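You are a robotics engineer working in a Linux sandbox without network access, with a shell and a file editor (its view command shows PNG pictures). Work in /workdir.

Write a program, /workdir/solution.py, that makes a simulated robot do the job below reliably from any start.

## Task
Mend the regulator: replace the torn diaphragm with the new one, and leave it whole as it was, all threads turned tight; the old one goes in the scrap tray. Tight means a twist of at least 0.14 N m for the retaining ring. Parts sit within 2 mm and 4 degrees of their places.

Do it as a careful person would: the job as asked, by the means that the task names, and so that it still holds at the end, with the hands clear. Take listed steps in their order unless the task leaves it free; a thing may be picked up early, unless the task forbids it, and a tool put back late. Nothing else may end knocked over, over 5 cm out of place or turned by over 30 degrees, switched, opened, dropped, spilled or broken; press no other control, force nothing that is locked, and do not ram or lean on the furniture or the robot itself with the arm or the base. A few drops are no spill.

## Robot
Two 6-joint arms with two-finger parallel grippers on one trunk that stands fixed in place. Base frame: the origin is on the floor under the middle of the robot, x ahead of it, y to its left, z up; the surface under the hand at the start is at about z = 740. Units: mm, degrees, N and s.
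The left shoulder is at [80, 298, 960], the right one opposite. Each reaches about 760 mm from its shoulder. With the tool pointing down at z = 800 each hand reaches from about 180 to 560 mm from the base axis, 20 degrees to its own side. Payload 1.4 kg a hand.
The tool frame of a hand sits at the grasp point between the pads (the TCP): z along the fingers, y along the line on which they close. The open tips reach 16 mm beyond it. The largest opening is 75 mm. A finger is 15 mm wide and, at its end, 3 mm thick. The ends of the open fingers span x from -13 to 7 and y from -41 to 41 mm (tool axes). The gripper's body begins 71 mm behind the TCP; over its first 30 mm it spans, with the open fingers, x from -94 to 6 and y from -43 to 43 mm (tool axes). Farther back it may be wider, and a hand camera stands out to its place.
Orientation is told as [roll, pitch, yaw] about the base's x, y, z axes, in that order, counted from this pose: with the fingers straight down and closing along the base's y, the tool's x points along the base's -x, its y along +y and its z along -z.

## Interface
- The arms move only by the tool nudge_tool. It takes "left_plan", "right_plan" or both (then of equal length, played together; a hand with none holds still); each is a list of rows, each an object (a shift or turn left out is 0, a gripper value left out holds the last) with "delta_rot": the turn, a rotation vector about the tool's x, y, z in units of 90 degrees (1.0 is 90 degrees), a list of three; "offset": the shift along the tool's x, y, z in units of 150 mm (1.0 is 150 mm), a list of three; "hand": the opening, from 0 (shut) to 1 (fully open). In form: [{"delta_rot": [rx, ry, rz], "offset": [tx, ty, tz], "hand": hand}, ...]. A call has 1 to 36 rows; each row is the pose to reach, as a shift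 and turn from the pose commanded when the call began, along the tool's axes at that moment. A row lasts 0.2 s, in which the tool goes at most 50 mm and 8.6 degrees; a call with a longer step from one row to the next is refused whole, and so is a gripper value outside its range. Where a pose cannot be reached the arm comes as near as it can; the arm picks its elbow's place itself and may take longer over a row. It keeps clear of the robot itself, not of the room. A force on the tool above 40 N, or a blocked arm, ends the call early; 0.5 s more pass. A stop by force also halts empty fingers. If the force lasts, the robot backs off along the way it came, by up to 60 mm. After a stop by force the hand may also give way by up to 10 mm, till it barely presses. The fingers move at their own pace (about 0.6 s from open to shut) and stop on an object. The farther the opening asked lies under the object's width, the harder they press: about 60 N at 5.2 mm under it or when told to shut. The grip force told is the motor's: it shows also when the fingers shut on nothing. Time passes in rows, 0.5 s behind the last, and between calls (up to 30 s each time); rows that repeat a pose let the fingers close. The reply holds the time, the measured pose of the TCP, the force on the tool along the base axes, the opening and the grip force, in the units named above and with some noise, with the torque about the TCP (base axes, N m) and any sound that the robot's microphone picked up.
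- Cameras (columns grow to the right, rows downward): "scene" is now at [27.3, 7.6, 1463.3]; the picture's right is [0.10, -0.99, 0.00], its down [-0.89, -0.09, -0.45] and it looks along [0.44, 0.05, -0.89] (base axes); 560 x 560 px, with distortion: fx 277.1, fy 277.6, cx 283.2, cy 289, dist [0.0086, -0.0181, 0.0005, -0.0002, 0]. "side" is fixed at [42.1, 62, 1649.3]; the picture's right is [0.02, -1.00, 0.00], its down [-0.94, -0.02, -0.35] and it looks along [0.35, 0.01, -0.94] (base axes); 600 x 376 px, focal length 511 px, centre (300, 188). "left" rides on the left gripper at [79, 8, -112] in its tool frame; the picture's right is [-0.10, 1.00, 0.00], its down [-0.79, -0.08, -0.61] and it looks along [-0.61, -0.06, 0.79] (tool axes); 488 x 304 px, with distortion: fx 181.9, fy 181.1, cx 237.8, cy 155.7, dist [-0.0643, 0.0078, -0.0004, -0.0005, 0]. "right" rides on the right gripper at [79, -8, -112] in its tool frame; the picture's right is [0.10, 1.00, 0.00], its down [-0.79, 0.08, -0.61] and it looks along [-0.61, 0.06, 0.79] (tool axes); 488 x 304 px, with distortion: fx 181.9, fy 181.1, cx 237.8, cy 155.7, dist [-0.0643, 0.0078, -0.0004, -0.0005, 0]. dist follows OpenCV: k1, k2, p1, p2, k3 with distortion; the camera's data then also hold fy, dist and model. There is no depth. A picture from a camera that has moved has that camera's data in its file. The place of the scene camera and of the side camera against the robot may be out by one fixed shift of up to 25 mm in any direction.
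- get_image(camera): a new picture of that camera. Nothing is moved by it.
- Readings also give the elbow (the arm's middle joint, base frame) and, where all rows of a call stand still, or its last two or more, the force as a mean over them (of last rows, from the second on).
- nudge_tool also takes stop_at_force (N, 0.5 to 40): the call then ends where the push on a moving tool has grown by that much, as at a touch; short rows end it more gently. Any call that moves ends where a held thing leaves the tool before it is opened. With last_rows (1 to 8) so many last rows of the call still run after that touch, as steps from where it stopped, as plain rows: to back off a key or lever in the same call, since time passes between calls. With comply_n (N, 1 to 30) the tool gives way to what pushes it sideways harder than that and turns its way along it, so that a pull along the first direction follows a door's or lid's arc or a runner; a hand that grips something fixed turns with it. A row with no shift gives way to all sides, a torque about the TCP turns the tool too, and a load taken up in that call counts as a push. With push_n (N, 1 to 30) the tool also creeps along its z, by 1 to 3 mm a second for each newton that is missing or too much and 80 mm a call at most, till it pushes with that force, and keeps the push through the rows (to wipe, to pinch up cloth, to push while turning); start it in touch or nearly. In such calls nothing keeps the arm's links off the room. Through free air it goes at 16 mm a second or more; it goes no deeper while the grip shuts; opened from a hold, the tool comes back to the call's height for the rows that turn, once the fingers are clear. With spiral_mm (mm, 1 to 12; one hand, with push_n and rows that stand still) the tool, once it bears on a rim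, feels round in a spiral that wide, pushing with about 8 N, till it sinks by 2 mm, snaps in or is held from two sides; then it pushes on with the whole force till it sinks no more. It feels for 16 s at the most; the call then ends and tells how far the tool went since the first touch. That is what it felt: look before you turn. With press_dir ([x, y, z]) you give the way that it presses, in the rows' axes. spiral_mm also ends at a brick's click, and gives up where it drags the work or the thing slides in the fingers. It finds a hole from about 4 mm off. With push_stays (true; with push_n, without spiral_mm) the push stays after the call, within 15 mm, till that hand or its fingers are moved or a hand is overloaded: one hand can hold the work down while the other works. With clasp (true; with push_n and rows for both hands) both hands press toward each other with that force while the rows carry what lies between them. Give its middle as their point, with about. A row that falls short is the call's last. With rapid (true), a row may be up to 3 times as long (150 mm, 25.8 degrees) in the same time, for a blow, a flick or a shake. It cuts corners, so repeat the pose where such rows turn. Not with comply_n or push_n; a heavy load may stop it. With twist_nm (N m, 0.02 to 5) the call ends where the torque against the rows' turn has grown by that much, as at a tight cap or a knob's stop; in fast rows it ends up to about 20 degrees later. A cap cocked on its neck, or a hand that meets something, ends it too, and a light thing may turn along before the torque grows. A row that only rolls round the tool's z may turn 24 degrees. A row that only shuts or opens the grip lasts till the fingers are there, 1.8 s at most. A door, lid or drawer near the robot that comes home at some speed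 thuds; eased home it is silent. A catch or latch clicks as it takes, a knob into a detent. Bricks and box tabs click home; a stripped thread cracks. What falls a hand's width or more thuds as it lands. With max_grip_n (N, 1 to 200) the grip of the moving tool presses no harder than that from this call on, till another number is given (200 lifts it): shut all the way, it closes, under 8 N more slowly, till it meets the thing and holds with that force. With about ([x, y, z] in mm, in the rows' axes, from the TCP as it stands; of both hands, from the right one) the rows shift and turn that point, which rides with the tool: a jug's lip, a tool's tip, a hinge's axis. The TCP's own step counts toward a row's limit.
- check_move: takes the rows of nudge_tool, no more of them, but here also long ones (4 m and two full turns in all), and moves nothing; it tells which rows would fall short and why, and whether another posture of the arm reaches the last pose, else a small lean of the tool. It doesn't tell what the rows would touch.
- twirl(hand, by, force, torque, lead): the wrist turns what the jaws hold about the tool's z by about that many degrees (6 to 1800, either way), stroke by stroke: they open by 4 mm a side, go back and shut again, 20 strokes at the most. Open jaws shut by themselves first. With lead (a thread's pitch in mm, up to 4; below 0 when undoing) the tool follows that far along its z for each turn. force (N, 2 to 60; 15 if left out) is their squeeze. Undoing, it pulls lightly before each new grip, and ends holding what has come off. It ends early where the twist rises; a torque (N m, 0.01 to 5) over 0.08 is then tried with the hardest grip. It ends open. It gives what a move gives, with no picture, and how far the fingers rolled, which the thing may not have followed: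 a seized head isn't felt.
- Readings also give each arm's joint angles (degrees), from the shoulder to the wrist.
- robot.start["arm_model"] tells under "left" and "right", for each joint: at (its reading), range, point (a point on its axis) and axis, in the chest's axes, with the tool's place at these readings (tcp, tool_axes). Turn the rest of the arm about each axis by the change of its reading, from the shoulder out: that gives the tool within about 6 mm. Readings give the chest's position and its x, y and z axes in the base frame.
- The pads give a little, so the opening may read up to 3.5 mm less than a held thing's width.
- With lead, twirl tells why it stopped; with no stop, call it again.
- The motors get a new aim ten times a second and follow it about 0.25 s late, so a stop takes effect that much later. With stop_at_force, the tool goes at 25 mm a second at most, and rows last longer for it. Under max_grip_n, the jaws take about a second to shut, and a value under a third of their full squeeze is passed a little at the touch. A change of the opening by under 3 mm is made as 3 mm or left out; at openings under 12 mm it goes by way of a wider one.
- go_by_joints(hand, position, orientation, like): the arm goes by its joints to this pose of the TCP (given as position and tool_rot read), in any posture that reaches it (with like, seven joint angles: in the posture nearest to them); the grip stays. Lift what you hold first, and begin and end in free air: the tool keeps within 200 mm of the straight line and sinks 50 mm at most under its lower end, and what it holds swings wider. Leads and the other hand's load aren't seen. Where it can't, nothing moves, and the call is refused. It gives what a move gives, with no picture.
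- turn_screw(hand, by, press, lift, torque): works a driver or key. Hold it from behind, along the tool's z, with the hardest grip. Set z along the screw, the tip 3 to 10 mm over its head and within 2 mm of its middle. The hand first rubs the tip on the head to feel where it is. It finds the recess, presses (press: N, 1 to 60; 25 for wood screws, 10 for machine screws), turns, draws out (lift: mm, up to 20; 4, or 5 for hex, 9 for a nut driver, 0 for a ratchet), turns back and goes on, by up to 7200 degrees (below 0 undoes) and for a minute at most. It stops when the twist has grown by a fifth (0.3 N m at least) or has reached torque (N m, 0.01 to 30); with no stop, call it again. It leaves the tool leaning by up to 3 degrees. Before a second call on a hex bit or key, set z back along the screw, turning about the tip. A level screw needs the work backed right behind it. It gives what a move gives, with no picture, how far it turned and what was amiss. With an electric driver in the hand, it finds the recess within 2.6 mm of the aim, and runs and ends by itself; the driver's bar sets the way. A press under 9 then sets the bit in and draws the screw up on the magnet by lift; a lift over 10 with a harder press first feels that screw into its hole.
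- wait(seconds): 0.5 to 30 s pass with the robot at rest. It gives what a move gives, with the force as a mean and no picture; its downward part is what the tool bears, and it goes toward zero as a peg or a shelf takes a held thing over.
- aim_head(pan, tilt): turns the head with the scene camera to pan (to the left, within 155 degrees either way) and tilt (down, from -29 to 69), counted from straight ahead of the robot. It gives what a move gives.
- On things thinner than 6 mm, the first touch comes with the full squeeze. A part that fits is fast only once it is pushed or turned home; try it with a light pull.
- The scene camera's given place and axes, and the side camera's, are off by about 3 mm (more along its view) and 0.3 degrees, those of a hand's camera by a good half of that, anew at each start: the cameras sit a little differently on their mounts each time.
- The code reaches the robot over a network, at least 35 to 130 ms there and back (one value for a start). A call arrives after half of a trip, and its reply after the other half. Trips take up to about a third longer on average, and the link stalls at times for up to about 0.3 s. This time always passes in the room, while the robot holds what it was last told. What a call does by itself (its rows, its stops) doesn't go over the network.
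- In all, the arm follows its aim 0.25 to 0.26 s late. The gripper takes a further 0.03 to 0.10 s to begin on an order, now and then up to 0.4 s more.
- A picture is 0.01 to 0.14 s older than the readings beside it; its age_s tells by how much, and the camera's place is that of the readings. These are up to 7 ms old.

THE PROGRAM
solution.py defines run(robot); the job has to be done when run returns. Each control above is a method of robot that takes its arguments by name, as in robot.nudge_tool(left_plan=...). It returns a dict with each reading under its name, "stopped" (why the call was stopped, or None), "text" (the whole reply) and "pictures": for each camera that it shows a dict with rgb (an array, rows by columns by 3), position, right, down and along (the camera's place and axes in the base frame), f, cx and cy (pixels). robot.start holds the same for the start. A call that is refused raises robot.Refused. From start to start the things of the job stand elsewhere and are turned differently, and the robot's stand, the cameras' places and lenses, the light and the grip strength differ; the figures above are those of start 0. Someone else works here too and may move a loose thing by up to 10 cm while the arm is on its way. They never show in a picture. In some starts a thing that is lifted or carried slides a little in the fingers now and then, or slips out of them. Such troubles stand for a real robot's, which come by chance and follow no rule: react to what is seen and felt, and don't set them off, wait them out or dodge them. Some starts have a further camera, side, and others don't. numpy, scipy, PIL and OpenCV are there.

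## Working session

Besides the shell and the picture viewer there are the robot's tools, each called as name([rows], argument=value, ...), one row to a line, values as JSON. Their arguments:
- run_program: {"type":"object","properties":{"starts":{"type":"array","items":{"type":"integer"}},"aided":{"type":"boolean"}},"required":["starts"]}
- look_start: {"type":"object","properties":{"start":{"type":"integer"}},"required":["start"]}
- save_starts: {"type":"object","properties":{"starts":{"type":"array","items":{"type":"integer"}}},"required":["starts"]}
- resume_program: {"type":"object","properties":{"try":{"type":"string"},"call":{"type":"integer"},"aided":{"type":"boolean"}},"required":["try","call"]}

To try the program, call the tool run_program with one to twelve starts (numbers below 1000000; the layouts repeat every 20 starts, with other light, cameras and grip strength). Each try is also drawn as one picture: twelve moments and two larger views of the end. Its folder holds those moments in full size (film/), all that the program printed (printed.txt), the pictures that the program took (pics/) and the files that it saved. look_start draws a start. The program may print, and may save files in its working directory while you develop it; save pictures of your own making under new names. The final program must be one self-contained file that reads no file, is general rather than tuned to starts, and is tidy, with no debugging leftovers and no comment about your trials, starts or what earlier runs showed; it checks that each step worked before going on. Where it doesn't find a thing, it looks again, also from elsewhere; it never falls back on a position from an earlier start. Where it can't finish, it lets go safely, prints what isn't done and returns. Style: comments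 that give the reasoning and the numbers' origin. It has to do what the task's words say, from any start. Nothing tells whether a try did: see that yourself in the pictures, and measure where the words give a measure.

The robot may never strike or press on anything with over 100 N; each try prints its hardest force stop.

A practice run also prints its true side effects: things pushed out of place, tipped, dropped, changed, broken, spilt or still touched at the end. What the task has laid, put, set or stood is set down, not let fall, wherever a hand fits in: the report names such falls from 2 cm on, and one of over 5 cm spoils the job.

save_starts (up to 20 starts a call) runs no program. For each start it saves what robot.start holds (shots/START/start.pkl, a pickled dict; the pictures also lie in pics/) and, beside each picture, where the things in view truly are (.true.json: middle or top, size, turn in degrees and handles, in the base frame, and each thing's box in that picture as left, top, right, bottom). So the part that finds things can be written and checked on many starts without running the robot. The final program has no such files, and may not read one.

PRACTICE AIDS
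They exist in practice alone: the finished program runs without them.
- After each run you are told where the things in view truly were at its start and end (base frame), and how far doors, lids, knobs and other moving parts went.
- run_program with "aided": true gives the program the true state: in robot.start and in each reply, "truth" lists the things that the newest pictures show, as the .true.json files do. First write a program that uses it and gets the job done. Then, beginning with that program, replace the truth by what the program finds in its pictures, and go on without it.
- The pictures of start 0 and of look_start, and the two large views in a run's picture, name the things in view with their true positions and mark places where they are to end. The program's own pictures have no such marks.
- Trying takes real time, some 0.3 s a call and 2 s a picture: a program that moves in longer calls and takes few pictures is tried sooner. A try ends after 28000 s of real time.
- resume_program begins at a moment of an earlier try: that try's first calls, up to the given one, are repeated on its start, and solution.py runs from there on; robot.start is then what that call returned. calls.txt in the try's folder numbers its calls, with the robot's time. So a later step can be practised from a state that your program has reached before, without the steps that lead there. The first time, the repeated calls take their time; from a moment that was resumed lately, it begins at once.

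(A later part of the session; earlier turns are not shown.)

```bash
cd /workdir; cat src/c_view.py src/d_parts.py
```

```text
# -------------------------------------------------------------------- pictures

class View:
    """A picture with its camera's lens and pose (t, R)."""

    def __init__(self, picture):
        self.rgb = np.asarray(picture['rgb'], np.float32)
        self.f = np.array([picture['f'], picture.get('fy', picture['f'])])
        self.c = np.array([picture['cx'], picture['cy']]) - .5
        self.dist = np.asarray(picture.get('dist', np.zeros(5)), float)
        self.t = np.array(picture['position'], float)
        axes = np.array([picture['right'], picture['down'], picture['along']], float)
        self.R = Rotation.from_matrix(axes.T).as_matrix()
        self.like = None            # see likeness()

    def project(self, points, t=None, R=None):
        c = (np.asarray(points, float) - (self.t if t is None else t)) @ (self.R if R is None else R)
        depth = np.maximum(c[..., 2], 1e-3)
        x, y = c[..., 0] / depth, c[..., 1] / depth
        k1, k2, p1, p2, k3 = self.dist
        r2 = x * x + y * y
        near = r2 < 4               # the lens polynomial folds back far outside the picture
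        r2 = np.minimum(r2, 4)
        gain = 1 + r2 * (k1 + r2 * (k2 + r2 * k3))
        u = x * gain + near * (2 * p1 * x * y + p2 * (r2 + 2 * x * x))
        v = y * gain + near * (2 * p2 * x * y + p1 * (r2 + 2 * y * y))
        return np.stack([u, v], -1) * self.f + self.c

    def sights(self):
        """Per pixel, a point on its line of sight."""
        xy = (np.indices(self.rgb.shape[:2])[::-1].transpose(1, 2, 0) - self.c) / self.f
        xy = cv2.undistortPoints(xy.reshape(-1, 1, 2), np.eye(3), self.dist).reshape(xy.shape)
        return self.t + xy @ self.R[:, :2].T + self.R[:, 2]

    def inside(self, uv, margin=1):
        return ((uv >= margin) & (uv <= np.array(self.rgb.shape[1::-1]) - 1 - margin)).all(-1)

    def colours(self, uv):
        grid = np.clip(uv, -1e4, 1e4).astype(np.float32).reshape(len(uv), -1, 2)
        found = cv2.remap(self.rgb, grid[..., 0], grid[..., 1], cv2.INTER_LINEAR)
        return found.reshape(uv.shape[:-1] + (3,))


def toward(view, points, z):
    """Where the lines of sight through the points come down to this height."""
    ways = points - view.t
    return view.t + ways * (z - view.t[2]) / np.minimum(ways[..., 2:], -1e-6)


def blueness(colour):
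    return np.log((colour[..., 2] + 4) / (colour[..., 0] + 4))


def peak(slope, steps, allowed=True):
    """Per row of slope: the step of its highest allowed peak, and that peak's height."""
    left, middle, right = slope[:, :-2], slope[:, 1:-1], slope[:, 2:]
    allowed = np.broadcast_to(allowed, slope.shape)[:, 1:-1]
    height = np.where(allowed & (middle >= left) & (middle >= right), middle, 0)
    at = np.arange(len(slope)), height.argmax(1)
    shift = (left[at] - right[at]) / np.minimum(left[at] - 2 * middle[at] + right[at], -1e-9)
    return steps[at[1] + 1] + .5 * np.clip(shift, -1, 1) * (steps[1] - steps[0]), height[at]


def grid(centre, half, step):
    """Points on a level square round the centre."""
    steps = np.arange(-round(half / step), round(half / step) + 1) * step
    return centre + np.stack(np.meshgrid(steps, steps, 0, indexing='ij'), -1)[:, :, 0]


class Mat:
    """The blue mat that the job lies on."""

    def __init__(self, centre, yaw):
        self.centre, self.yaw, self.axes = level(centre, MAT_Z), yaw, rot(yaw * UP).T[:2]

    def points(self, xy):
        return self.centre + xy @ self.axes

    def margin(self, points):
        """How far inside the mat's outline the points lie."""
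        return (MAT_HALF - abs((points - self.centre) @ self.axes.T)).min(-1)


def mat_colour(view, mat):
    shares = np.stack(np.meshgrid(np.linspace(-.8, .8, 15), np.linspace(-.9, .9, 31)), -1).reshape(-1, 2)
    uv = view.project(mat.points(shares * MAT_HALF))
    seen = view.colours(uv)[view.inside(uv)]
    if len(seen) < 5:
        raise Trouble('the mat is not in view')
    return np.median(seen[seen[:, 1] >= .6 * np.percentile(seen[:, 1], 85)], 0)


def mat_edges(view, mat, reach):
    """Points of the mat's outline, where they are seen, the edge's normal there, and a weight."""
    corners = mat.points(MAT_HALF * np.array([[1, 1], [-1, 1], [-1, -1], [1, -1], [1, 1]]))
    sides = [np.linspace(a, b, int(np.linalg.norm(b - a) / 5) + 1)[2:-2] for a, b in zip(corners, corners[1:])]
    points, along = np.vstack(sides), np.vstack([np.gradient(side, axis=0) for side in sides]) / 25
    uv = view.project(points)
    tangent = view.project(points + along) - uv
    length = np.linalg.norm(tangent, axis=1) + 1e-9
    tangent /= length[:, None]
    normal = np.c_[-tangent[:, 1], tangent[:, 0]]
    normal *= np.sign(((view.project(points + np.cross(along, UP)) - uv) * normal).sum(1))[:, None]
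    steps = np.arange(-reach - 6, reach + 6.01, .5)
    line = uv[:, None] + steps[:, None] * normal[:, None]
    colour = sum(view.colours(line + k * tangent[:, None]) for k in (-1, 0, 1)) / 3
    # The mat is bluer than the table by about 0.27 and about as bright.
    blue = mat_colour(view, mat)
    smooth = uniform_filter1d(colour, 7, axis=1)
    inner, outer = smooth[:, :-12], smooth[:, 12:]
    drop, shown = blueness(inner) - blueness(outer), view.inside(line, 2)
    allowed = ((abs(blueness(inner) - blueness(blue)) < .13) & (drop > .11) & (drop < .65)
               & (outer[..., 1] > .6 * inner[..., 1]) & (outer[..., 1] < 1.7 * inner[..., 1])
               & (inner[..., 1] > .3 * blue[1]) & shown[:, :-12] & shown[:, 12:] & (abs(steps[6:-6]) <= reach))
    slope = -np.gradient(gaussian_filter1d(blueness(colour), 2, axis=1), axis=1)[:, 6:-6]
    offset, height = peak(slope, steps[6:-6], allowed)
    seen = uv + (offset[:, None] - .4) * normal     # the board's side draws the edge out by 0.4 px
    weight = np.minimum(1, length * 25 / 3)         # points under 3 px apart repeat each other
    return [a[height > 0] for a in (points, seen, normal, weight)]


# A finger's outline as the hand camera sees it (tool frame, y from the pad):
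# the outer edge from root to tip, then the pad's edge from tip to root.
FINGER = [np.c_[[6.5] * 10, [23.4, 19.55, 16.2, 12.8, 9.46, 6.95, 5.5, 4.63, 3.7, 3.],
                [-50, -40, -32, -24, -16, -8, 0, 5, 10, 14]],
          np.c_[[4.67, .11, -3.59, -7.05, -11.53, -18.19, -23.24, -30.63, -38.86], [0] * 9,
                [14.97, 15.05, 14.9, 12.11, 7.38, -.68, -9.83, -21.8, -33.16]]]


def finger_edges(view, tcp, R, width, reach):
    """As mat_edges, for the dark fingers' outline; the points are in the tool frame."""
    found, steps = [], np.arange(-reach, reach + .01, .25)
    for side in (1, -1):
        for outline in FINGER:
            points = (outline + [0, width / 2, 0]) * [1, side, 1]
            uv = view.project(tcp + points @ R.T)
            tangent = np.gradient(uv, axis=0)
            normal = side * np.c_[-tangent[:, 1], tangent[:, 0]] / np.linalg.norm(tangent, axis=1)[:, None]
            grey = view.colours(uv[:, None] + steps[:, None] * normal[:, None]).mean(2)
            offset, height = peak(np.gradient(gaussian_filter1d(grey, 2, axis=1), axis=1), steps)
            good = (height > 3) & (abs(offset) < reach - .6) & (grey[:, 0] < 110)
            found.append([a[good] for a in (points, uv + offset[:, None] * normal, normal, np.full(len(uv), .5))])
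    return [np.concatenate(a) for a in zip(*found)]


def robust(residual, scale):
    """Least-squares weights that forget points lying more than about scale off."""
    return 1 / (1 + (residual / scale) ** 2) ** 2 / scale ** 2


def jacobian(function, size):
    """The function's value at zero and its derivatives there."""
    value = function(np.zeros(size))
    return value, np.stack([(function(step * 1e-3) - value) / 1e-3 for step in np.eye(size)], 1)


def misfit(view, points, seen, normal):
    """How far the points lie off their edges (px), and how that changes with the camera's shift and turn."""
    return jacobian(lambda d: ((view.project(points, view.t + d[:3], rot(d[3:]) @ view.R) - seen) * normal).sum(1), 6)


def align(view, mat):
    """Correct the head camera's pose by the mat's outline; returns how many of its points fit."""
    change, certainty = np.zeros(6), np.diag(1 / np.square([20, 20, 15, .4, .4, 2]))
    for reach in (12, 5, 3):
        points, seen, normal, weight = mat_edges(view, mat, reach)
        for scale in np.repeat([reach / 1.5, reach / 3, reach / 6], 2):
            residual, A = misfit(view, points, seen, normal)
            w = weight * robust(residual, scale)
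            step = -np.linalg.solve(A.T @ (A * w[:, None]) + certainty, A.T @ (w * residual) + certainty @ change)
            change, view.t, view.R = change + step, view.t + step[:3], rot(step[3:]) @ view.R
    return int((abs(residual) < .7).sum())


def find_mat(view):
    """The mat in a head picture: a rectangle of its size that is bluer than what surrounds it."""
    points = grid(np.array([420, 0, MAT_Z]), 600, 4)
    uv = view.project(points)
    colour, near = view.colours(uv), (abs(points[..., 0] - 420) < 300) & (abs(points[..., 1]) < 480) & view.inside(uv)
    if not near.any():
        return None
    bright = view.inside(uv) & (colour[..., 1] > .65 * np.median(colour[near][:, 1]))
    # The mat fills about a quarter of what is within reach, the table most of the rest.
    table, blue = np.percentile(blueness(colour[near & bright]), (45, 88))
    vote = (np.clip(2 * (blueness(colour) - table) / max(blue - table, .05) - 1, -1, 1) * bright).astype(np.float32)
    best = (0, None)
    for yaw in range(-44, 46, 2):
        margin = Mat(np.zeros(3), yaw).margin(grid(np.zeros(3), 320, 4))
        score = cv2.filter2D(vote, -1, (np.clip(margin / 4, -1, 1) * (abs(margin) < 30)).astype(np.float32)) * near
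        if score.max() > best[0]:
            best = score.max(), Mat(points.reshape(-1, 3)[score.argmax()], yaw)
    t, R, mat = view.t, view.R, best[1]
    if mat is None or align(view, mat) < 60:
        return None
    # Seen from the corrected camera the mat lies right; carry both back to where the head stands.
    back = rotvec(R @ view.R.T)[2]
    mat = Mat(t + rot(back * UP) @ (mat.centre - view.t), mat.yaw + back)
    view.t, view.R = level(t, view.t[2]), rot(back * UP) @ view.R
    return mat


# ------------------------------------------------------------ finding the parts

MAT, BLACK, YELLOW, BLUE, TAN, GREY, RED, MIRROR = range(8)
# Per material: log(red / green), log(blue / green) and log(green), each less the mat's, which
# takes out the camera's cast and exposure; then the spreads of these three over many cameras.
COLOURS = np.float32([[-.015, 0, -.2, .045, .04, .35], [.1, .02, -1.65, .12, .09, .3], [.37, -1.5, -.35, .08, .45, .45],
                      [-.5, .4, -.55, .17, .1, .45], [.32, -.39, -.3, .07, .09, .35],
                      [.145, -.04, -.25, .045, .045, .38], [1.25, -.13, -1, .3, .1, .45]])

# Each thing as a few cylinders: material of the end face and of the wall, bore and outer
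# radius, extent along the axis, and for the case's side tubes the bearing of that axis.
Piece = namedtuple('Piece', 'face wall bore radius start end bearing', defaults=[None])
BOSS = [Piece(GREY, GREY, 0, 12.9, 3.2, 3.4), Piece(GREY, GREY, 0, 5.8, 3.4, 13.2)]
SHAPES = {
    'ring': [Piece(GREY, MIRROR, 26.4, 29.3, 0, 11), Piece(GREY, MIRROR, 19.4, 29.1, 11, 13.6)],
    'cover': [Piece(YELLOW, YELLOW, 0, 24.6, 2.7, 5.8), Piece(YELLOW, YELLOW, 0, 13.8, 5.8, 20.1)],
    'old': [Piece(TAN, TAN, 0, 23.3, -.5, 3.3)] + BOSS,
    'new': [Piece(BLUE, BLUE, 0, 23.3, -.5, 3.3)] + BOSS,
    'case': [Piece(BLACK, BLACK, 0, 28.9, 2, 25.3), Piece(BLACK, BLACK, 23.65, 25.8, 25.3, 35.4),
             Piece(BLACK, BLACK, 0, 14.5, 24, 63, 180), Piece(BLACK, BLACK, 0, 11, 24, 44, 90),
             Piece(MIRROR, MIRROR, 0, 9, 24, 48, -90)],
    'tray': [Piece(RED, RED, 0, 53, 0, 4), Piece(RED, RED, 49, 53, 4, 28)],     # its box, taken as round
}
TUBE_Z = 13.5
Thing = namedtuple('Thing', 'pieces foot R')
Match = namedtuple('Match', 'score thing values material visible')
SHIFT, RISE, TILT, SPIN = np.eye(6)[:2], np.eye(6)[2:3], 3 * np.eye(6)[3:5], 2 * np.eye(6)[5:]
SEEN = .4                           # least contrast; a thing in plain view has 0.55 to 0.9
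ASKEW_Z = (765., 778., 791.)        # a part that has caught on something is within 7 mm of one of these


def cast(eye, points, things):
    """The material that the eye sees toward each point, and how far off, in units of that way."""
    material, depth = np.full(points.shape[:-1], MAT), np.full(points.shape[:-1], np.inf)
    for thing in things:
        for piece in thing.pieces:
            origin, R = thing.foot, thing.R
            if piece.bearing is not None:
                origin, R = origin + TUBE_Z * R[:, 2], R @ rot(piece.bearing * UP) @ rot([0, 90, 0])
            o, d = (eye - origin) @ R, (points - eye) @ R + 1e-9
            ends = (piece.start - o[2]) / d[..., 2], (piece.end - o[2]) / d[..., 2]
            across = d[..., 0] ** 2 + d[..., 1] ** 2
            closest = -(d[..., :2] @ o[:2]) / across
            hole, half = (np.sqrt(np.maximum(0, closest ** 2 + (r * r - o[:2] @ o[:2]) / across))
                          for r in (piece.bore, piece.radius))
            enter = np.maximum(np.minimum(*ends), closest - half)
            enter = np.where(abs(enter - closest) < hole, closest + hole, enter)
            hit = enter < np.minimum(np.minimum(np.maximum(*ends), closest + half), depth)
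            material[hit] = np.where(enter == np.minimum(*ends), piece.face, piece.wall)[hit]
            depth[hit] = enter[hit]
    return material, depth


def likeness(view, mat, hand=None):
    """Per pixel and material, how much the pixel looks like it; zero on the hand (TCP, axes, opening)."""
    log = np.log((cv2.GaussianBlur(view.rgb, (0, 0), .5) + 4) / (mat_colour(view, mat) + 4))
    tone = np.dstack([log[..., 0] - log[..., 1], log[..., 2] - log[..., 1], log[..., 1]])
    like = np.dstack([(1 + (((tone - row[:3]) / row[3:]) ** 2).sum(2) / 4) ** -4 for row in COLOURS])
    like /= like.sum(2, keepdims=True) + .003
    # The table is as grey as the ring, so beyond the mat that colour says little.
    like[..., GREY] *= np.where(mat.margin(toward(view, view.sights(), MAT_Z)) > 0, 1, .3)
    # Polished walls mostly mirror the mat.
    like = np.dstack([like, like[..., MAT] + .6 * (like[..., BLACK] + like[..., GREY])])
    if hand:
        tcp, R, width = hand
        finger = np.vstack(FINGER + [[[-50, 0, -50], [-50, 24, -60]]]) + [0, width / 2, 0]
        body = np.array([[x, y, z] for x in (-50, 10) for y in (-60, 60) for z in (-64, -130)])
        hidden = np.zeros(like.shape[:2], np.uint8)
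        for points in (finger, finger * [1, -1, 1], body):
            cv2.fillConvexPoly(hidden, cv2.convexHull(view.project(tcp + points @ R.T).round().astype(np.int32)), 1)
        like[cv2.dilate(hidden, np.ones((3, 3))) > 0] = 0
    return like


def sample(view, points):
    uv = np.clip(view.project(points), -1e4, 1e4).astype(np.float32)
    return np.dstack([cv2.remap(view.like[..., k:k + 4], uv, None, cv2.INTER_LINEAR) for k in (0, 4)])


def frame(view, thing):
    """The middle and half width of a level square that holds the thing's picture, with a border."""
    top = max(piece.end for piece in thing.pieces if piece.bearing is None)
    radius = max(piece.radius if piece.bearing is None else piece.end for piece in thing.pieces)
    middle = thing.foot + top / 2 * thing.R[:, 2]
    return middle, radius + 7 + top / 2 * min(2, apart(middle, view.t) / max(view.t[2] - middle[2], 1))


def search(view, poses, reach, mat, held=()):
    """Of a thing in these poses, each shifted by up to reach, the one whose materials stand out best."""
    middle, half = frame(view, poses[0])
    half, reach, step = 2 * round(half / 2), 2 * round(reach / 2), 2
    points, feet = grid(middle, half + reach, step), grid(poses[0].foot, reach, step)
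    like = sample(view, points)
    like[np.isfinite(cast(view.t, points, held)[1]) | (like.sum(2) == 0)] = .3      # what is hidden may be anything
    found = []
    for thing in poses:
        material = cast(view.t, grid(middle, half, step), [thing])[0]
        # The leaflet beyond the mat shows the same parts.
        score = np.where(mat.margin(feet) < -20, -9., 0)
        for m in {m for m in np.unique(material) if (material == m).mean() > .01} - {MAT, MIRROR}:
            pattern = np.where(material == m, 1 / (material == m).sum(), -1 / (material != m).sum())
            score += cv2.matchTemplate(np.float32(like[..., m]), np.float32(pattern), cv2.TM_CCORR)
        found.append((score.max(), thing._replace(foot=feet.reshape(-1, 3)[score.argmax()])))
    return max(found, key=itemgetter(0))[1]


def refine(views, guesses, others, steps):
    """Nudge the guesses by ever smaller steps (shifts in mm, turns in degrees) while the match improves.

    Returns the best and its contrast: how much more it shows its own colour than its
    surroundings do, from 0 to 1, and less if over half of it is hidden.
    """
    frames = [frame(view, guesses[0]) for view in views]
    grids = [grid(middle, half, half / 55) for middle, half in frames]
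    like = np.vstack([sample(view, points).reshape(-1, 8) for view, points in zip(views, grids)])

    def render(things):
        casts = [cast(view.t, points.reshape(-1, 3), things) for view, points in zip(views, grids)]
        return map(np.concatenate, zip(*casts))

    def match(thing):
        material, own = render([thing])
        values = like[np.arange(len(like)), np.where(own < depth, material, behind)]
        return Match(values.sum(), thing, values, material, own < depth)

    def descend(best):
        for size in (2, 1, .5, .25):
            for _ in range(4):
                before = best
                for step in np.r_[steps, -steps] * size:
                    pieces, foot, R = best.thing
                    best = max(best, match(Thing(pieces, foot + step[:3], rot(step[3:]) @ R)), key=score)
                if best is before:
                    break
        return best

    score, (behind, depth) = itemgetter(0), render(others)
    _, thing, values, material, visible = max((descend(match(guess)) for guess in guesses), key=score)
    colour, shown = thing.pieces[0].face, like.sum(1) > .05
    own, round_it = shown & visible & (material == colour), shown & ~visible & (behind != colour)
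    if not (own.any() and round_it.any()):
        return thing, 0
    return thing, (values[own].mean() - like[round_it, colour].mean()) * min(1, 2 * own.sum() / (material == colour).sum())


def tilt(thing):
    return np.degrees(np.arccos(min(1, thing.R[2, 2])))


def bareness(view, spot, held):
    """The share of mat in what shows round this spot: 0.94 or more if nothing lies there."""
    points = grid(spot, 24, 3)
    like = sample(view, points)[np.isinf(cast(view.t, points, held)[1])]
    return (like[:, MAT].sum() + 1e-3) / (like[:, :MIRROR].sum() + 1e-3)


class Bench:
    """Where the things are, as last seen."""

    def __init__(self, mat):
        self.mat = mat
        self.things = {name: Thing(SHAPES[name], level(mat.centre, z), np.eye(3))
                       for name, z in (('case', MAT_Z), ('tray', MAT_Z), ('new', STAND_Z))}
        self.home = None                        # the case as it stood before the hands touched it
        self.stand = None                       # where the new diaphragm's post is
        self.stack = ['old', 'cover', 'ring']   # the parts that sit home in the case, from the bottom up
        self.undone = 0.                        # degrees by which the ring is short of tight
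        self.rests = {'new': 'stand'}           # what each other part lies on; None if held or lost

    def place(self, name):
        if name not in self.stack:
            return self.things[name].foot
        turns = np.clip(self.undone, 0, THREAD_DEGREES) / 360
        return level(self.place('case'), RING_TIGHT_Z + PITCH * turns if name == 'ring' else PARTS[name].seat)

    def thing(self, name):
        if name != 'case':
            return self.things[name]
        lifts = {part: self.place(part)[2] - MAT_Z for part in self.stack}
        return self.things['case']._replace(pieces=SHAPES['case'] + [
            piece._replace(start=piece.start + lift, end=piece.end + lift)
            for part, lift in lifts.items() for piece in SHAPES[part]])

    def near(self, point, but=None):
        return [self.thing(name) for name in self.things
                if name != but and self.rests.get(name, True) and apart(self.place(name), point) < 130]

    def case_yaw(self):
        return yaw_of(self.things['case'].R)

    def top(self):
        """The height that a carried part has to clear."""
        return max([NECK_Z] + [self.place(name)[2] + PARTS[name].height
                               for name in PARTS if self.lies_on(name) in ('case', 'askew')])

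    def room(self, points, but):
        """How far the points are from the nearest thing, each taken as a circle."""
        case = self.place('case')
        circles = [(case, 48), (case - 45 * heading(self.case_yaw()), 32), (self.place('tray'), 71), (self.stand, 23)]
        circles += [(self.place(name), PARTS[name].radius) for name in self.rests if name != but]
        return np.min([apart(points, centre) - radius for centre, radius in circles], 0)

    def lies_on(self, name):
        return 'case' if name in self.stack else self.rests.get(name)

    def loosen(self, name, foot):
        """Note that a part has left its place, and is thought to be here."""
        if name in self.stack:
            self.stack.remove(name)
        self.things[name], self.rests[name] = Thing(SHAPES[name], foot, np.eye(3)), None

    def join(self, name):
        """Note that a part sits home."""
        del self.things[name], self.rests[name]
        self.stack.append(name)
        self.undone = THREAD_DEGREES

    def supports(self, view, name, foot):
        """By height, what a part seen toward this point may lie on; its size in the picture then decides."""
        if self.stand is None:
            return {STAND_Z: 'stand'}
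        found = {z: 'askew' for z in ASKEW_Z if self.room(toward(view, foot, z), but=name) < PARTS[name].radius - 5}
        if apart(toward(view, foot, STAND_Z), self.stand) < 15:
            found[STAND_Z] = 'stand'
        # The tray's floor is too near the mat to tell them apart by height.
        in_tray = apart(toward(view, foot, TRAY_FLOOR_Z), self.place('tray')) < 45
        return {**found, **({TRAY_FLOOR_Z: 'tray'} if in_tray else {MAT_Z: 'mat'})}

    def observe(self, view, name, reach, held=()):
        """Look for a thing within reach of where it was; tells whether it is there."""
        name = 'case' if name in self.stack else name
        found = last = self.thing(name)
        for within in (reach, 10):              # the second time as seen from the right direction
            yaws = range(0, 360, 15) if name == 'case' else [0]
            found = search(view, [found._replace(R=rot(yaw * UP)) for yaw in yaws], within, self.mat, held)
        others = list(held) + self.near(found.foot, but=name)
        if name == 'case':
            found, contrast = refine([view], [found, last], others, np.r_[SHIFT, SPIN])
            if contrast > SEEN and apart(found.foot, last.foot) > 30:
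                self.home = None                # the hands shift it less: someone else has put it here
        elif name == 'tray':
            found, contrast = refine([view], [found], others, 2 * SHIFT)
        else:
            supports = self.supports(view, name, found.foot)
            guesses = [found._replace(foot=toward(view, found.foot, z)) for z in supports]
            found, contrast = refine([view], guesses, others, SHIFT)
            if contrast > SEEN:
                self.rests[name] = supports[round(found.foot[2])]
        if contrast > SEEN:
            self.things[name] = found
        return contrast > SEEN

    def sits_home(self, view, name, foot):
        """Whether a part seen toward this point lies in its seat: one on the rim is seen off centre and tilted."""
        thing = Thing(SHAPES[name], toward(view, foot, PARTS[name].seat), np.eye(3))
        if apart(thing.foot, self.place('case')) > 25 or not self.observe(view, 'case', 10, [thing]):
            return False
        flat, contrast = refine([view], [thing], [self.thing('case')], SHIFT)
        tilted = refine([view], [flat], [self.thing('case')], np.r_[SHIFT, TILT])[0]
        limit = 14 if name in ('old', 'new') else 7     # a low part's tilt is seen less sharply
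        return contrast > SEEN and apart(flat.foot, self.place('case')) < 2.5 and tilt(tilted) < limit

    def triangulate(self, views, name):
        """Find the height and tilt of a part that lies askew; tells whether it is fit to be taken."""
        thing = self.things[name]
        guesses = [thing._replace(R=rot(30 * heading(yaw))) for yaw in (0, 90, 180, 270)]
        thing, contrast = refine(views, guesses, self.near(thing.foot, but=name), np.r_[SHIFT, RISE, TILT])
        self.things[name] = thing
        return contrast > SEEN and tilt(thing) < 60
```

```bash
cd /workdir; cat src/e_arm.py
```

```text
# --------------------------------------------------------------------- the arms

JOINTS = [0, 1, 3, 4, 5, 6]                             # the third reading is no joint
PLAY = np.array([.13, .39, .23, .23, .1, .19])          # degrees by which friction holds a joint back
STIFFNESS = np.array([75., 75, 75, 10, 10, 10])         # N m per radian, from pressing with known bends
MID_POSTURE = np.array([0., 45, 85, 35, 90, 0])
GRIP_POINT = np.array([.5, 0, 12])                      # between the pads, 4 mm from their tips
# The arm's errors and their likely sizes: joint zeros, their drift with posture, a part that is
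# new in each posture, the arm's place against the mat, and the camera's shift and turn on the hand.
ZERO, DRIFT, LOCAL, BASE, MOUNT, TURN = (slice(a, b) for a, b in
                                         ((0, 6), (6, 12), (12, 18), (18, 21), (21, 24), (24, 27)))
SPREAD = np.r_[[2.5] * 6, [.7] * 6, [.12] * 6, [15, 15, 2], [1.7, 1, 2], [.2] * 3]


class Arm:
    """One arm, told to move its true grip point; it learns its errors from each picture."""

    def __init__(self, job, side):
        self.job, self.side = job, side
        model = job.reading['arm_model'][side]
        chest, axes = np.array(job.reading['chest position']), np.array(job.reading['chest axes']).T
        self.q0 = np.array(model['at'])[JOINTS]
        self.range = np.array(model['range'])[JOINTS]
        self.points = np.array(model['point'])[JOINTS] @ axes.T + chest
        self.axes = np.array(model['axis'])[JOINTS] @ axes.T
        self.axes /= np.linalg.norm(self.axes, axis=1)[:, None]
        self.tcp = axes @ model['tcp'] + chest
        self.tool = Rotation.from_matrix(axes @ np.array(model['tool_axes']).T).as_matrix()
        self.forget()
        self.start_from_reading()

    def forget(self):
        self.errors, self.covariance, self.calibrated = np.zeros(27), np.diag(SPREAD ** 2), False
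        self.q_seen, self.edges = self.q0, 0        # the posture of the last picture, and its edge points that fitted

    def read(self, name):
        return np.array(self.job.reading[self.side + '_' + name], float)

    @property
    def q(self):
        return self.read('joint angles')[JOINTS]

    def chain(self, q):
        """TCP, tool axes, and each joint's point and axis, as the robot reckons them."""
        R, t, points, axes = np.eye(3), np.zeros(3), [], []
        for axis, point, angle in zip(self.axes, self.points, q - self.q0):
            points.append(R @ point + t)
            axes.append(R @ axis)
            turn = rot(axis * angle)
            t, R = t + R @ (point - turn @ point), R @ turn
        return R @ self.tcp + t, R @ self.tool, np.array(points), np.array(axes)

    def true_chain(self, q):
        e = self.errors
        tcp, R, points, axes = self.chain(q + e[ZERO] + e[DRIFT] * np.radians(q - MID_POSTURE) + e[LOCAL])
        return tcp + e[BASE], R, points + e[BASE], axes

    def corrected(self, place, axes):
        """A frame on the hand, as read, carried over to where it truly is."""
        (tcp, R), (true_tcp, true_R) = self.chain(self.q)[:2], self.true_chain(self.q)[:2]
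        return true_tcp + true_R @ R.T @ (place - tcp), true_R @ R.T @ axes

    def read_pose(self):
        turn = Rotation.from_euler('xyz', self.read('tool_rot'), degrees=True).as_matrix()
        return self.read('position'), turn @ down(0, 0)

    def pose(self):
        return self.corrected(*self.read_pose())

    def at(self):
        """The true grip point and tool axes."""
        tcp, R = self.pose()
        return tcp + R @ GRIP_POINT, R

    def aimed(self):
        tcp, R = self.true_chain(self.aim)[:2]
        return tcp + R @ GRIP_POINT, R

    def solve(self, point, R, q):
        """Joint readings near q that bring the grip point to this pose, and whether they do."""
        for _ in range(20):
            tcp, now, points, axes = self.true_chain(q)
            miss = np.r_[point - R @ GRIP_POINT - tcp, rotvec(R @ now.T)]
            if abs(miss).max() < .02:
                break
            J = np.r_[np.radians(np.cross(axes, tcp - points)).T, axes.T]
            step = np.linalg.solve(J.T @ J + 1e-3 * np.eye(6), J.T @ miss)
            q = q + step * min(1, 25 / abs(step).max())
        return q, abs(miss).max() < .5

    def bearing(self, point):
        """The yaw at which the wrist stands straight over this point."""
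        way = point - self.points[0]
        return np.degrees(np.arctan2(way[1], way[0]))

    def can_reach(self, point, yaw, lean):
        R = down(yaw, lean)
        q, solved = self.solve(point, R, np.r_[self.axes[0, 2] * self.bearing(point), MID_POSTURE[1:]])
        camera = point + R @ [79, 0, -124]
        # Keep the elbow bent, all joints off their stops, and the camera off the robot's own plate.
        return (solved and q[2] > 32 and (q > self.range[:, 0] + 4).all() and (q < self.range[:, 1] - 4).all()
                and (camera[0] > 195 or camera[2] > 925))

    # Moving.  Rows count from the last command, so that is kept here; it leads
    # the aim by the joints' play and by the bend that gives the wanted push.

    def start_from_reading(self):
        self.command, self.aim = self.read_pose(), self.solve(*self.at(), self.q)[0]
        self.lead, self.bias, self.push = np.zeros(6), np.zeros(6), 0

    def follow(self, path, hold=0):
        """Run through (grip point, tool axes, downward push) and rest for hold rows."""
        (tcp0, R0), rows = self.command, []
        aim, lead, touching = self.aim, self.lead, self.push > 0 or path[-1][2] > 0
        for point, R, push in path:
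            q, solved = self.solve(point, R, aim)
            if not solved:
                raise Trouble('the %s hand does not reach' % self.side)
            aim, lead = q, np.clip(lead + 2 * (q - aim), -PLAY, PLAY)
            points, axes = self.true_chain(q)[2:]
            J = np.r_[np.cross(axes, point - points).T, axes.T]
            # The first newtons come from aiming straight down, 2 mm each, as there may be no touch
            # yet.  The rest come from the joint bends that give a force with no sideways part.
            light = min(push, 3)
            bend = np.linalg.solve(J, [0, 0, -2 * light, 0, 0, 0]) - J[2] * (push - light) / 1000 / STIFFNESS
            tcp, R = self.chain(q + lead + self.bias + np.degrees(bend))[:2]
            rows.append({'offset': list(R0.T @ (tcp - tcp0) / 150), 'delta_rot': list(rotvec(R0.T @ R) / 90)})
        turns = np.diff([[0, 0, 0]] + [row['delta_rot'] for row in rows], axis=0)
        stopped = self.job.call('nudge_tool', **{self.side + '_plan': rows + rows[-1:] * hold},
                                rapid=bool(np.linalg.norm(turns, axis=1).max() > 8 / 90))
        self.command, self.aim, self.lead, self.push = (tcp, R), aim, lead, push
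        self.check(stopped)
        if not touching:
            self.bias = self.bias + .4 * np.clip(self.lag(), -1, 1)

    def lag(self):
        """How far each joint is short of its aim."""
        return self.aim - self.solve(*self.at(), self.q)[0]

    def check(self, stopped):
        if stopped:
            self.start_from_reading()       # a stop sets the command to the measured pose
            raise (Slipped if 'left the tool' in stopped else Trouble)(stopped)

    def move(self, point, R, push=0, step=25, turn_step=16, hold=0):
        """A straight move, in rows of at most step mm and turn_step degrees."""
        (start, R0), push0 = self.aimed(), self.push
        # The yaw is taken the way round that the wrist can go: through the arm's own bearing.
        yaw0, yaw = wrap(yaw_of(R0), self.bearing(start)), wrap(yaw_of(R), self.bearing(point))
        tilt = rotvec(R0.T @ rot((yaw0 - yaw) * UP) @ R)
        count = int(np.ceil(max(1, np.linalg.norm(point - start) / step, abs(push - push0) / 6,
                                (abs(yaw - yaw0) + np.linalg.norm(tilt)) / turn_step)))
        path = [(start + (point - start) * s, rot((yaw - yaw0) * s * UP) @ R0 @ rot(tilt * s),
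                 push0 + (push - push0) * s) for s in np.arange(1, count + 1) / count]
        for first in range(0, count, 32):
            self.follow(path[first:first + 32], hold)

    def settle(self, point, R, step):
        """Move, then correct for what friction has kept back."""
        for _ in range(10):
            self.move(point, R, step=step)
            miss = self.at()[0] - point
            if np.hypot(*miss[:2]) < .8 and abs(miss[2]) < 1.2:
                break
            self.lead = np.clip(self.lead + 3 * self.lag(), -PLAY, PLAY)

    def relax(self):
        """Stop pushing, and stay where the hand is."""
        point, R = self.aimed()
        self.move(level(point, self.at()[0][2] + .15 * self.push), R)   # links give 0.15 mm per N, unread
        self.move(*self.at())

    def jaws(self, opening, squeeze=200):
        """Open or shut; returns the width reached."""
        for _ in range(4):
            width = self.read('width')
            if abs(width - opening) < 1.5:
                break
            self.check(self.job.call('nudge_tool', **{self.side + '_plan': [{'hand': opening / 75}]},
                                     max_grip_n=squeeze))
            if abs(self.read('width') - width) < .5 or self.read('grasp_force') > .8 * min(squeeze, 50):
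                break
        return self.read('width')

    def park(self):
        """Up and out to its own side, clear of the work and of the head camera's view."""
        point, R = self.aimed()
        if point[2] < 850:
            self.move(level(point, 860), R)
        self.move(np.array([300, 370 * np.sign(self.points[0, 1]), 950]), down(0, 0), step=35)

    # Seeing.

    def place_camera(self, view, given):
        """Set the view's pose from the arm's errors; returns its derivatives by them."""
        t, R = self.corrected(*given)
        _, tool, points, axes = self.true_chain(self.q)
        view.t, view.R = t + tool @ self.errors[MOUNT], rot(tool @ self.errors[TURN]) @ R
        J = np.zeros((6, 27))
        J[:, ZERO] = J[:, LOCAL] = np.r_[np.radians(np.cross(axes, view.t - points)).T, axes.T]
        J[:, DRIFT] = J[:, ZERO] * np.radians(self.q - MID_POSTURE)
        J[:3, BASE], J[:3, MOUNT], J[3:, TURN] = np.eye(3), tool, tool
        return J

    def learn(self, view, given, find_edges, reaches, on_hand):
        """One step of an iterated Kalman filter, with edges sought ever closer."""
        prior, certainty = self.errors, np.linalg.inv(self.covariance)
        for reach in reaches:
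            J = self.place_camera(view, given)
            points, seen, normal, weight = find_edges(reach)
            for scale in np.repeat([reach / 1.5, reach / 3, reach / 6], 2):
                tcp, R = self.pose()
                residual, A = misfit(view, tcp + points @ R.T if on_hand else points, seen, normal)
                A = A @ J
                if on_hand:
                    A[:, :MOUNT.start] = 0      # the fingers move with the camera
                w = .6 * weight * robust(residual, scale)
                H = A.T @ (A * w[:, None]) + certainty
                self.errors = self.errors - np.linalg.solve(H, A.T @ (w * residual) + certainty @ (self.errors - prior))
                J = self.place_camera(view, given)
        self.covariance = np.linalg.inv(H)
        return int((abs(residual) < .7).sum())

    def look(self, fingers=False):
        """A picture with its true camera pose."""
        view = self.job.picture(self.side)
        given = view.t, view.R
        kept = np.ones(27)
        kept[LOCAL] = np.exp(-abs(self.q - self.q_seen).max() / 15)
        self.q_seen, self.errors = self.q, self.errors * kept
        self.covariance = self.covariance * np.outer(kept, kept) + np.diag(SPREAD ** 2 * (1 - kept ** 2))
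        if fingers:
            self.learn(view, given, lambda reach: finger_edges(view, *self.pose(), self.read('width'), reach),
                       (9, 5, 3), True)
        J = self.place_camera(view, given)
        doubt = np.sqrt(np.diag(J @ self.covariance @ J.T)[3:].max())
        mat = self.job.bench.mat
        self.edges = self.learn(view, given, lambda reach: mat_edges(view, mat, reach),
                                (48, 16, 6, 3) if doubt > 1.2 else (10, 4, 3), False)
        view.like = likeness(view, mat, self.pose() + (self.read('width'),))
        return view

    def calibrate(self, centre):
        """Four pictures from well above the work, with the wrist turned differently."""
        yaw = self.bearing(centre)
        centre = self.points[0] + heading(yaw) * np.clip(apart(centre, self.points[0]), 380, 470)
        for back, z, turn, opening in ((50, 910, 0, 75), (50, 870, 40, 30), (50, 870, -40, 30), (0, 840, 0, 75)):
            self.move(level(centre - back * heading(yaw), z), down(yaw + turn, 13), step=35)
            self.jaws(opening)
            self.look(fingers=True)
        if self.edges < 30:
            self.forget()
            raise Trouble("the %s hand's camera does not find the mat's edges" % self.side)
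        self.calibrated = True
```

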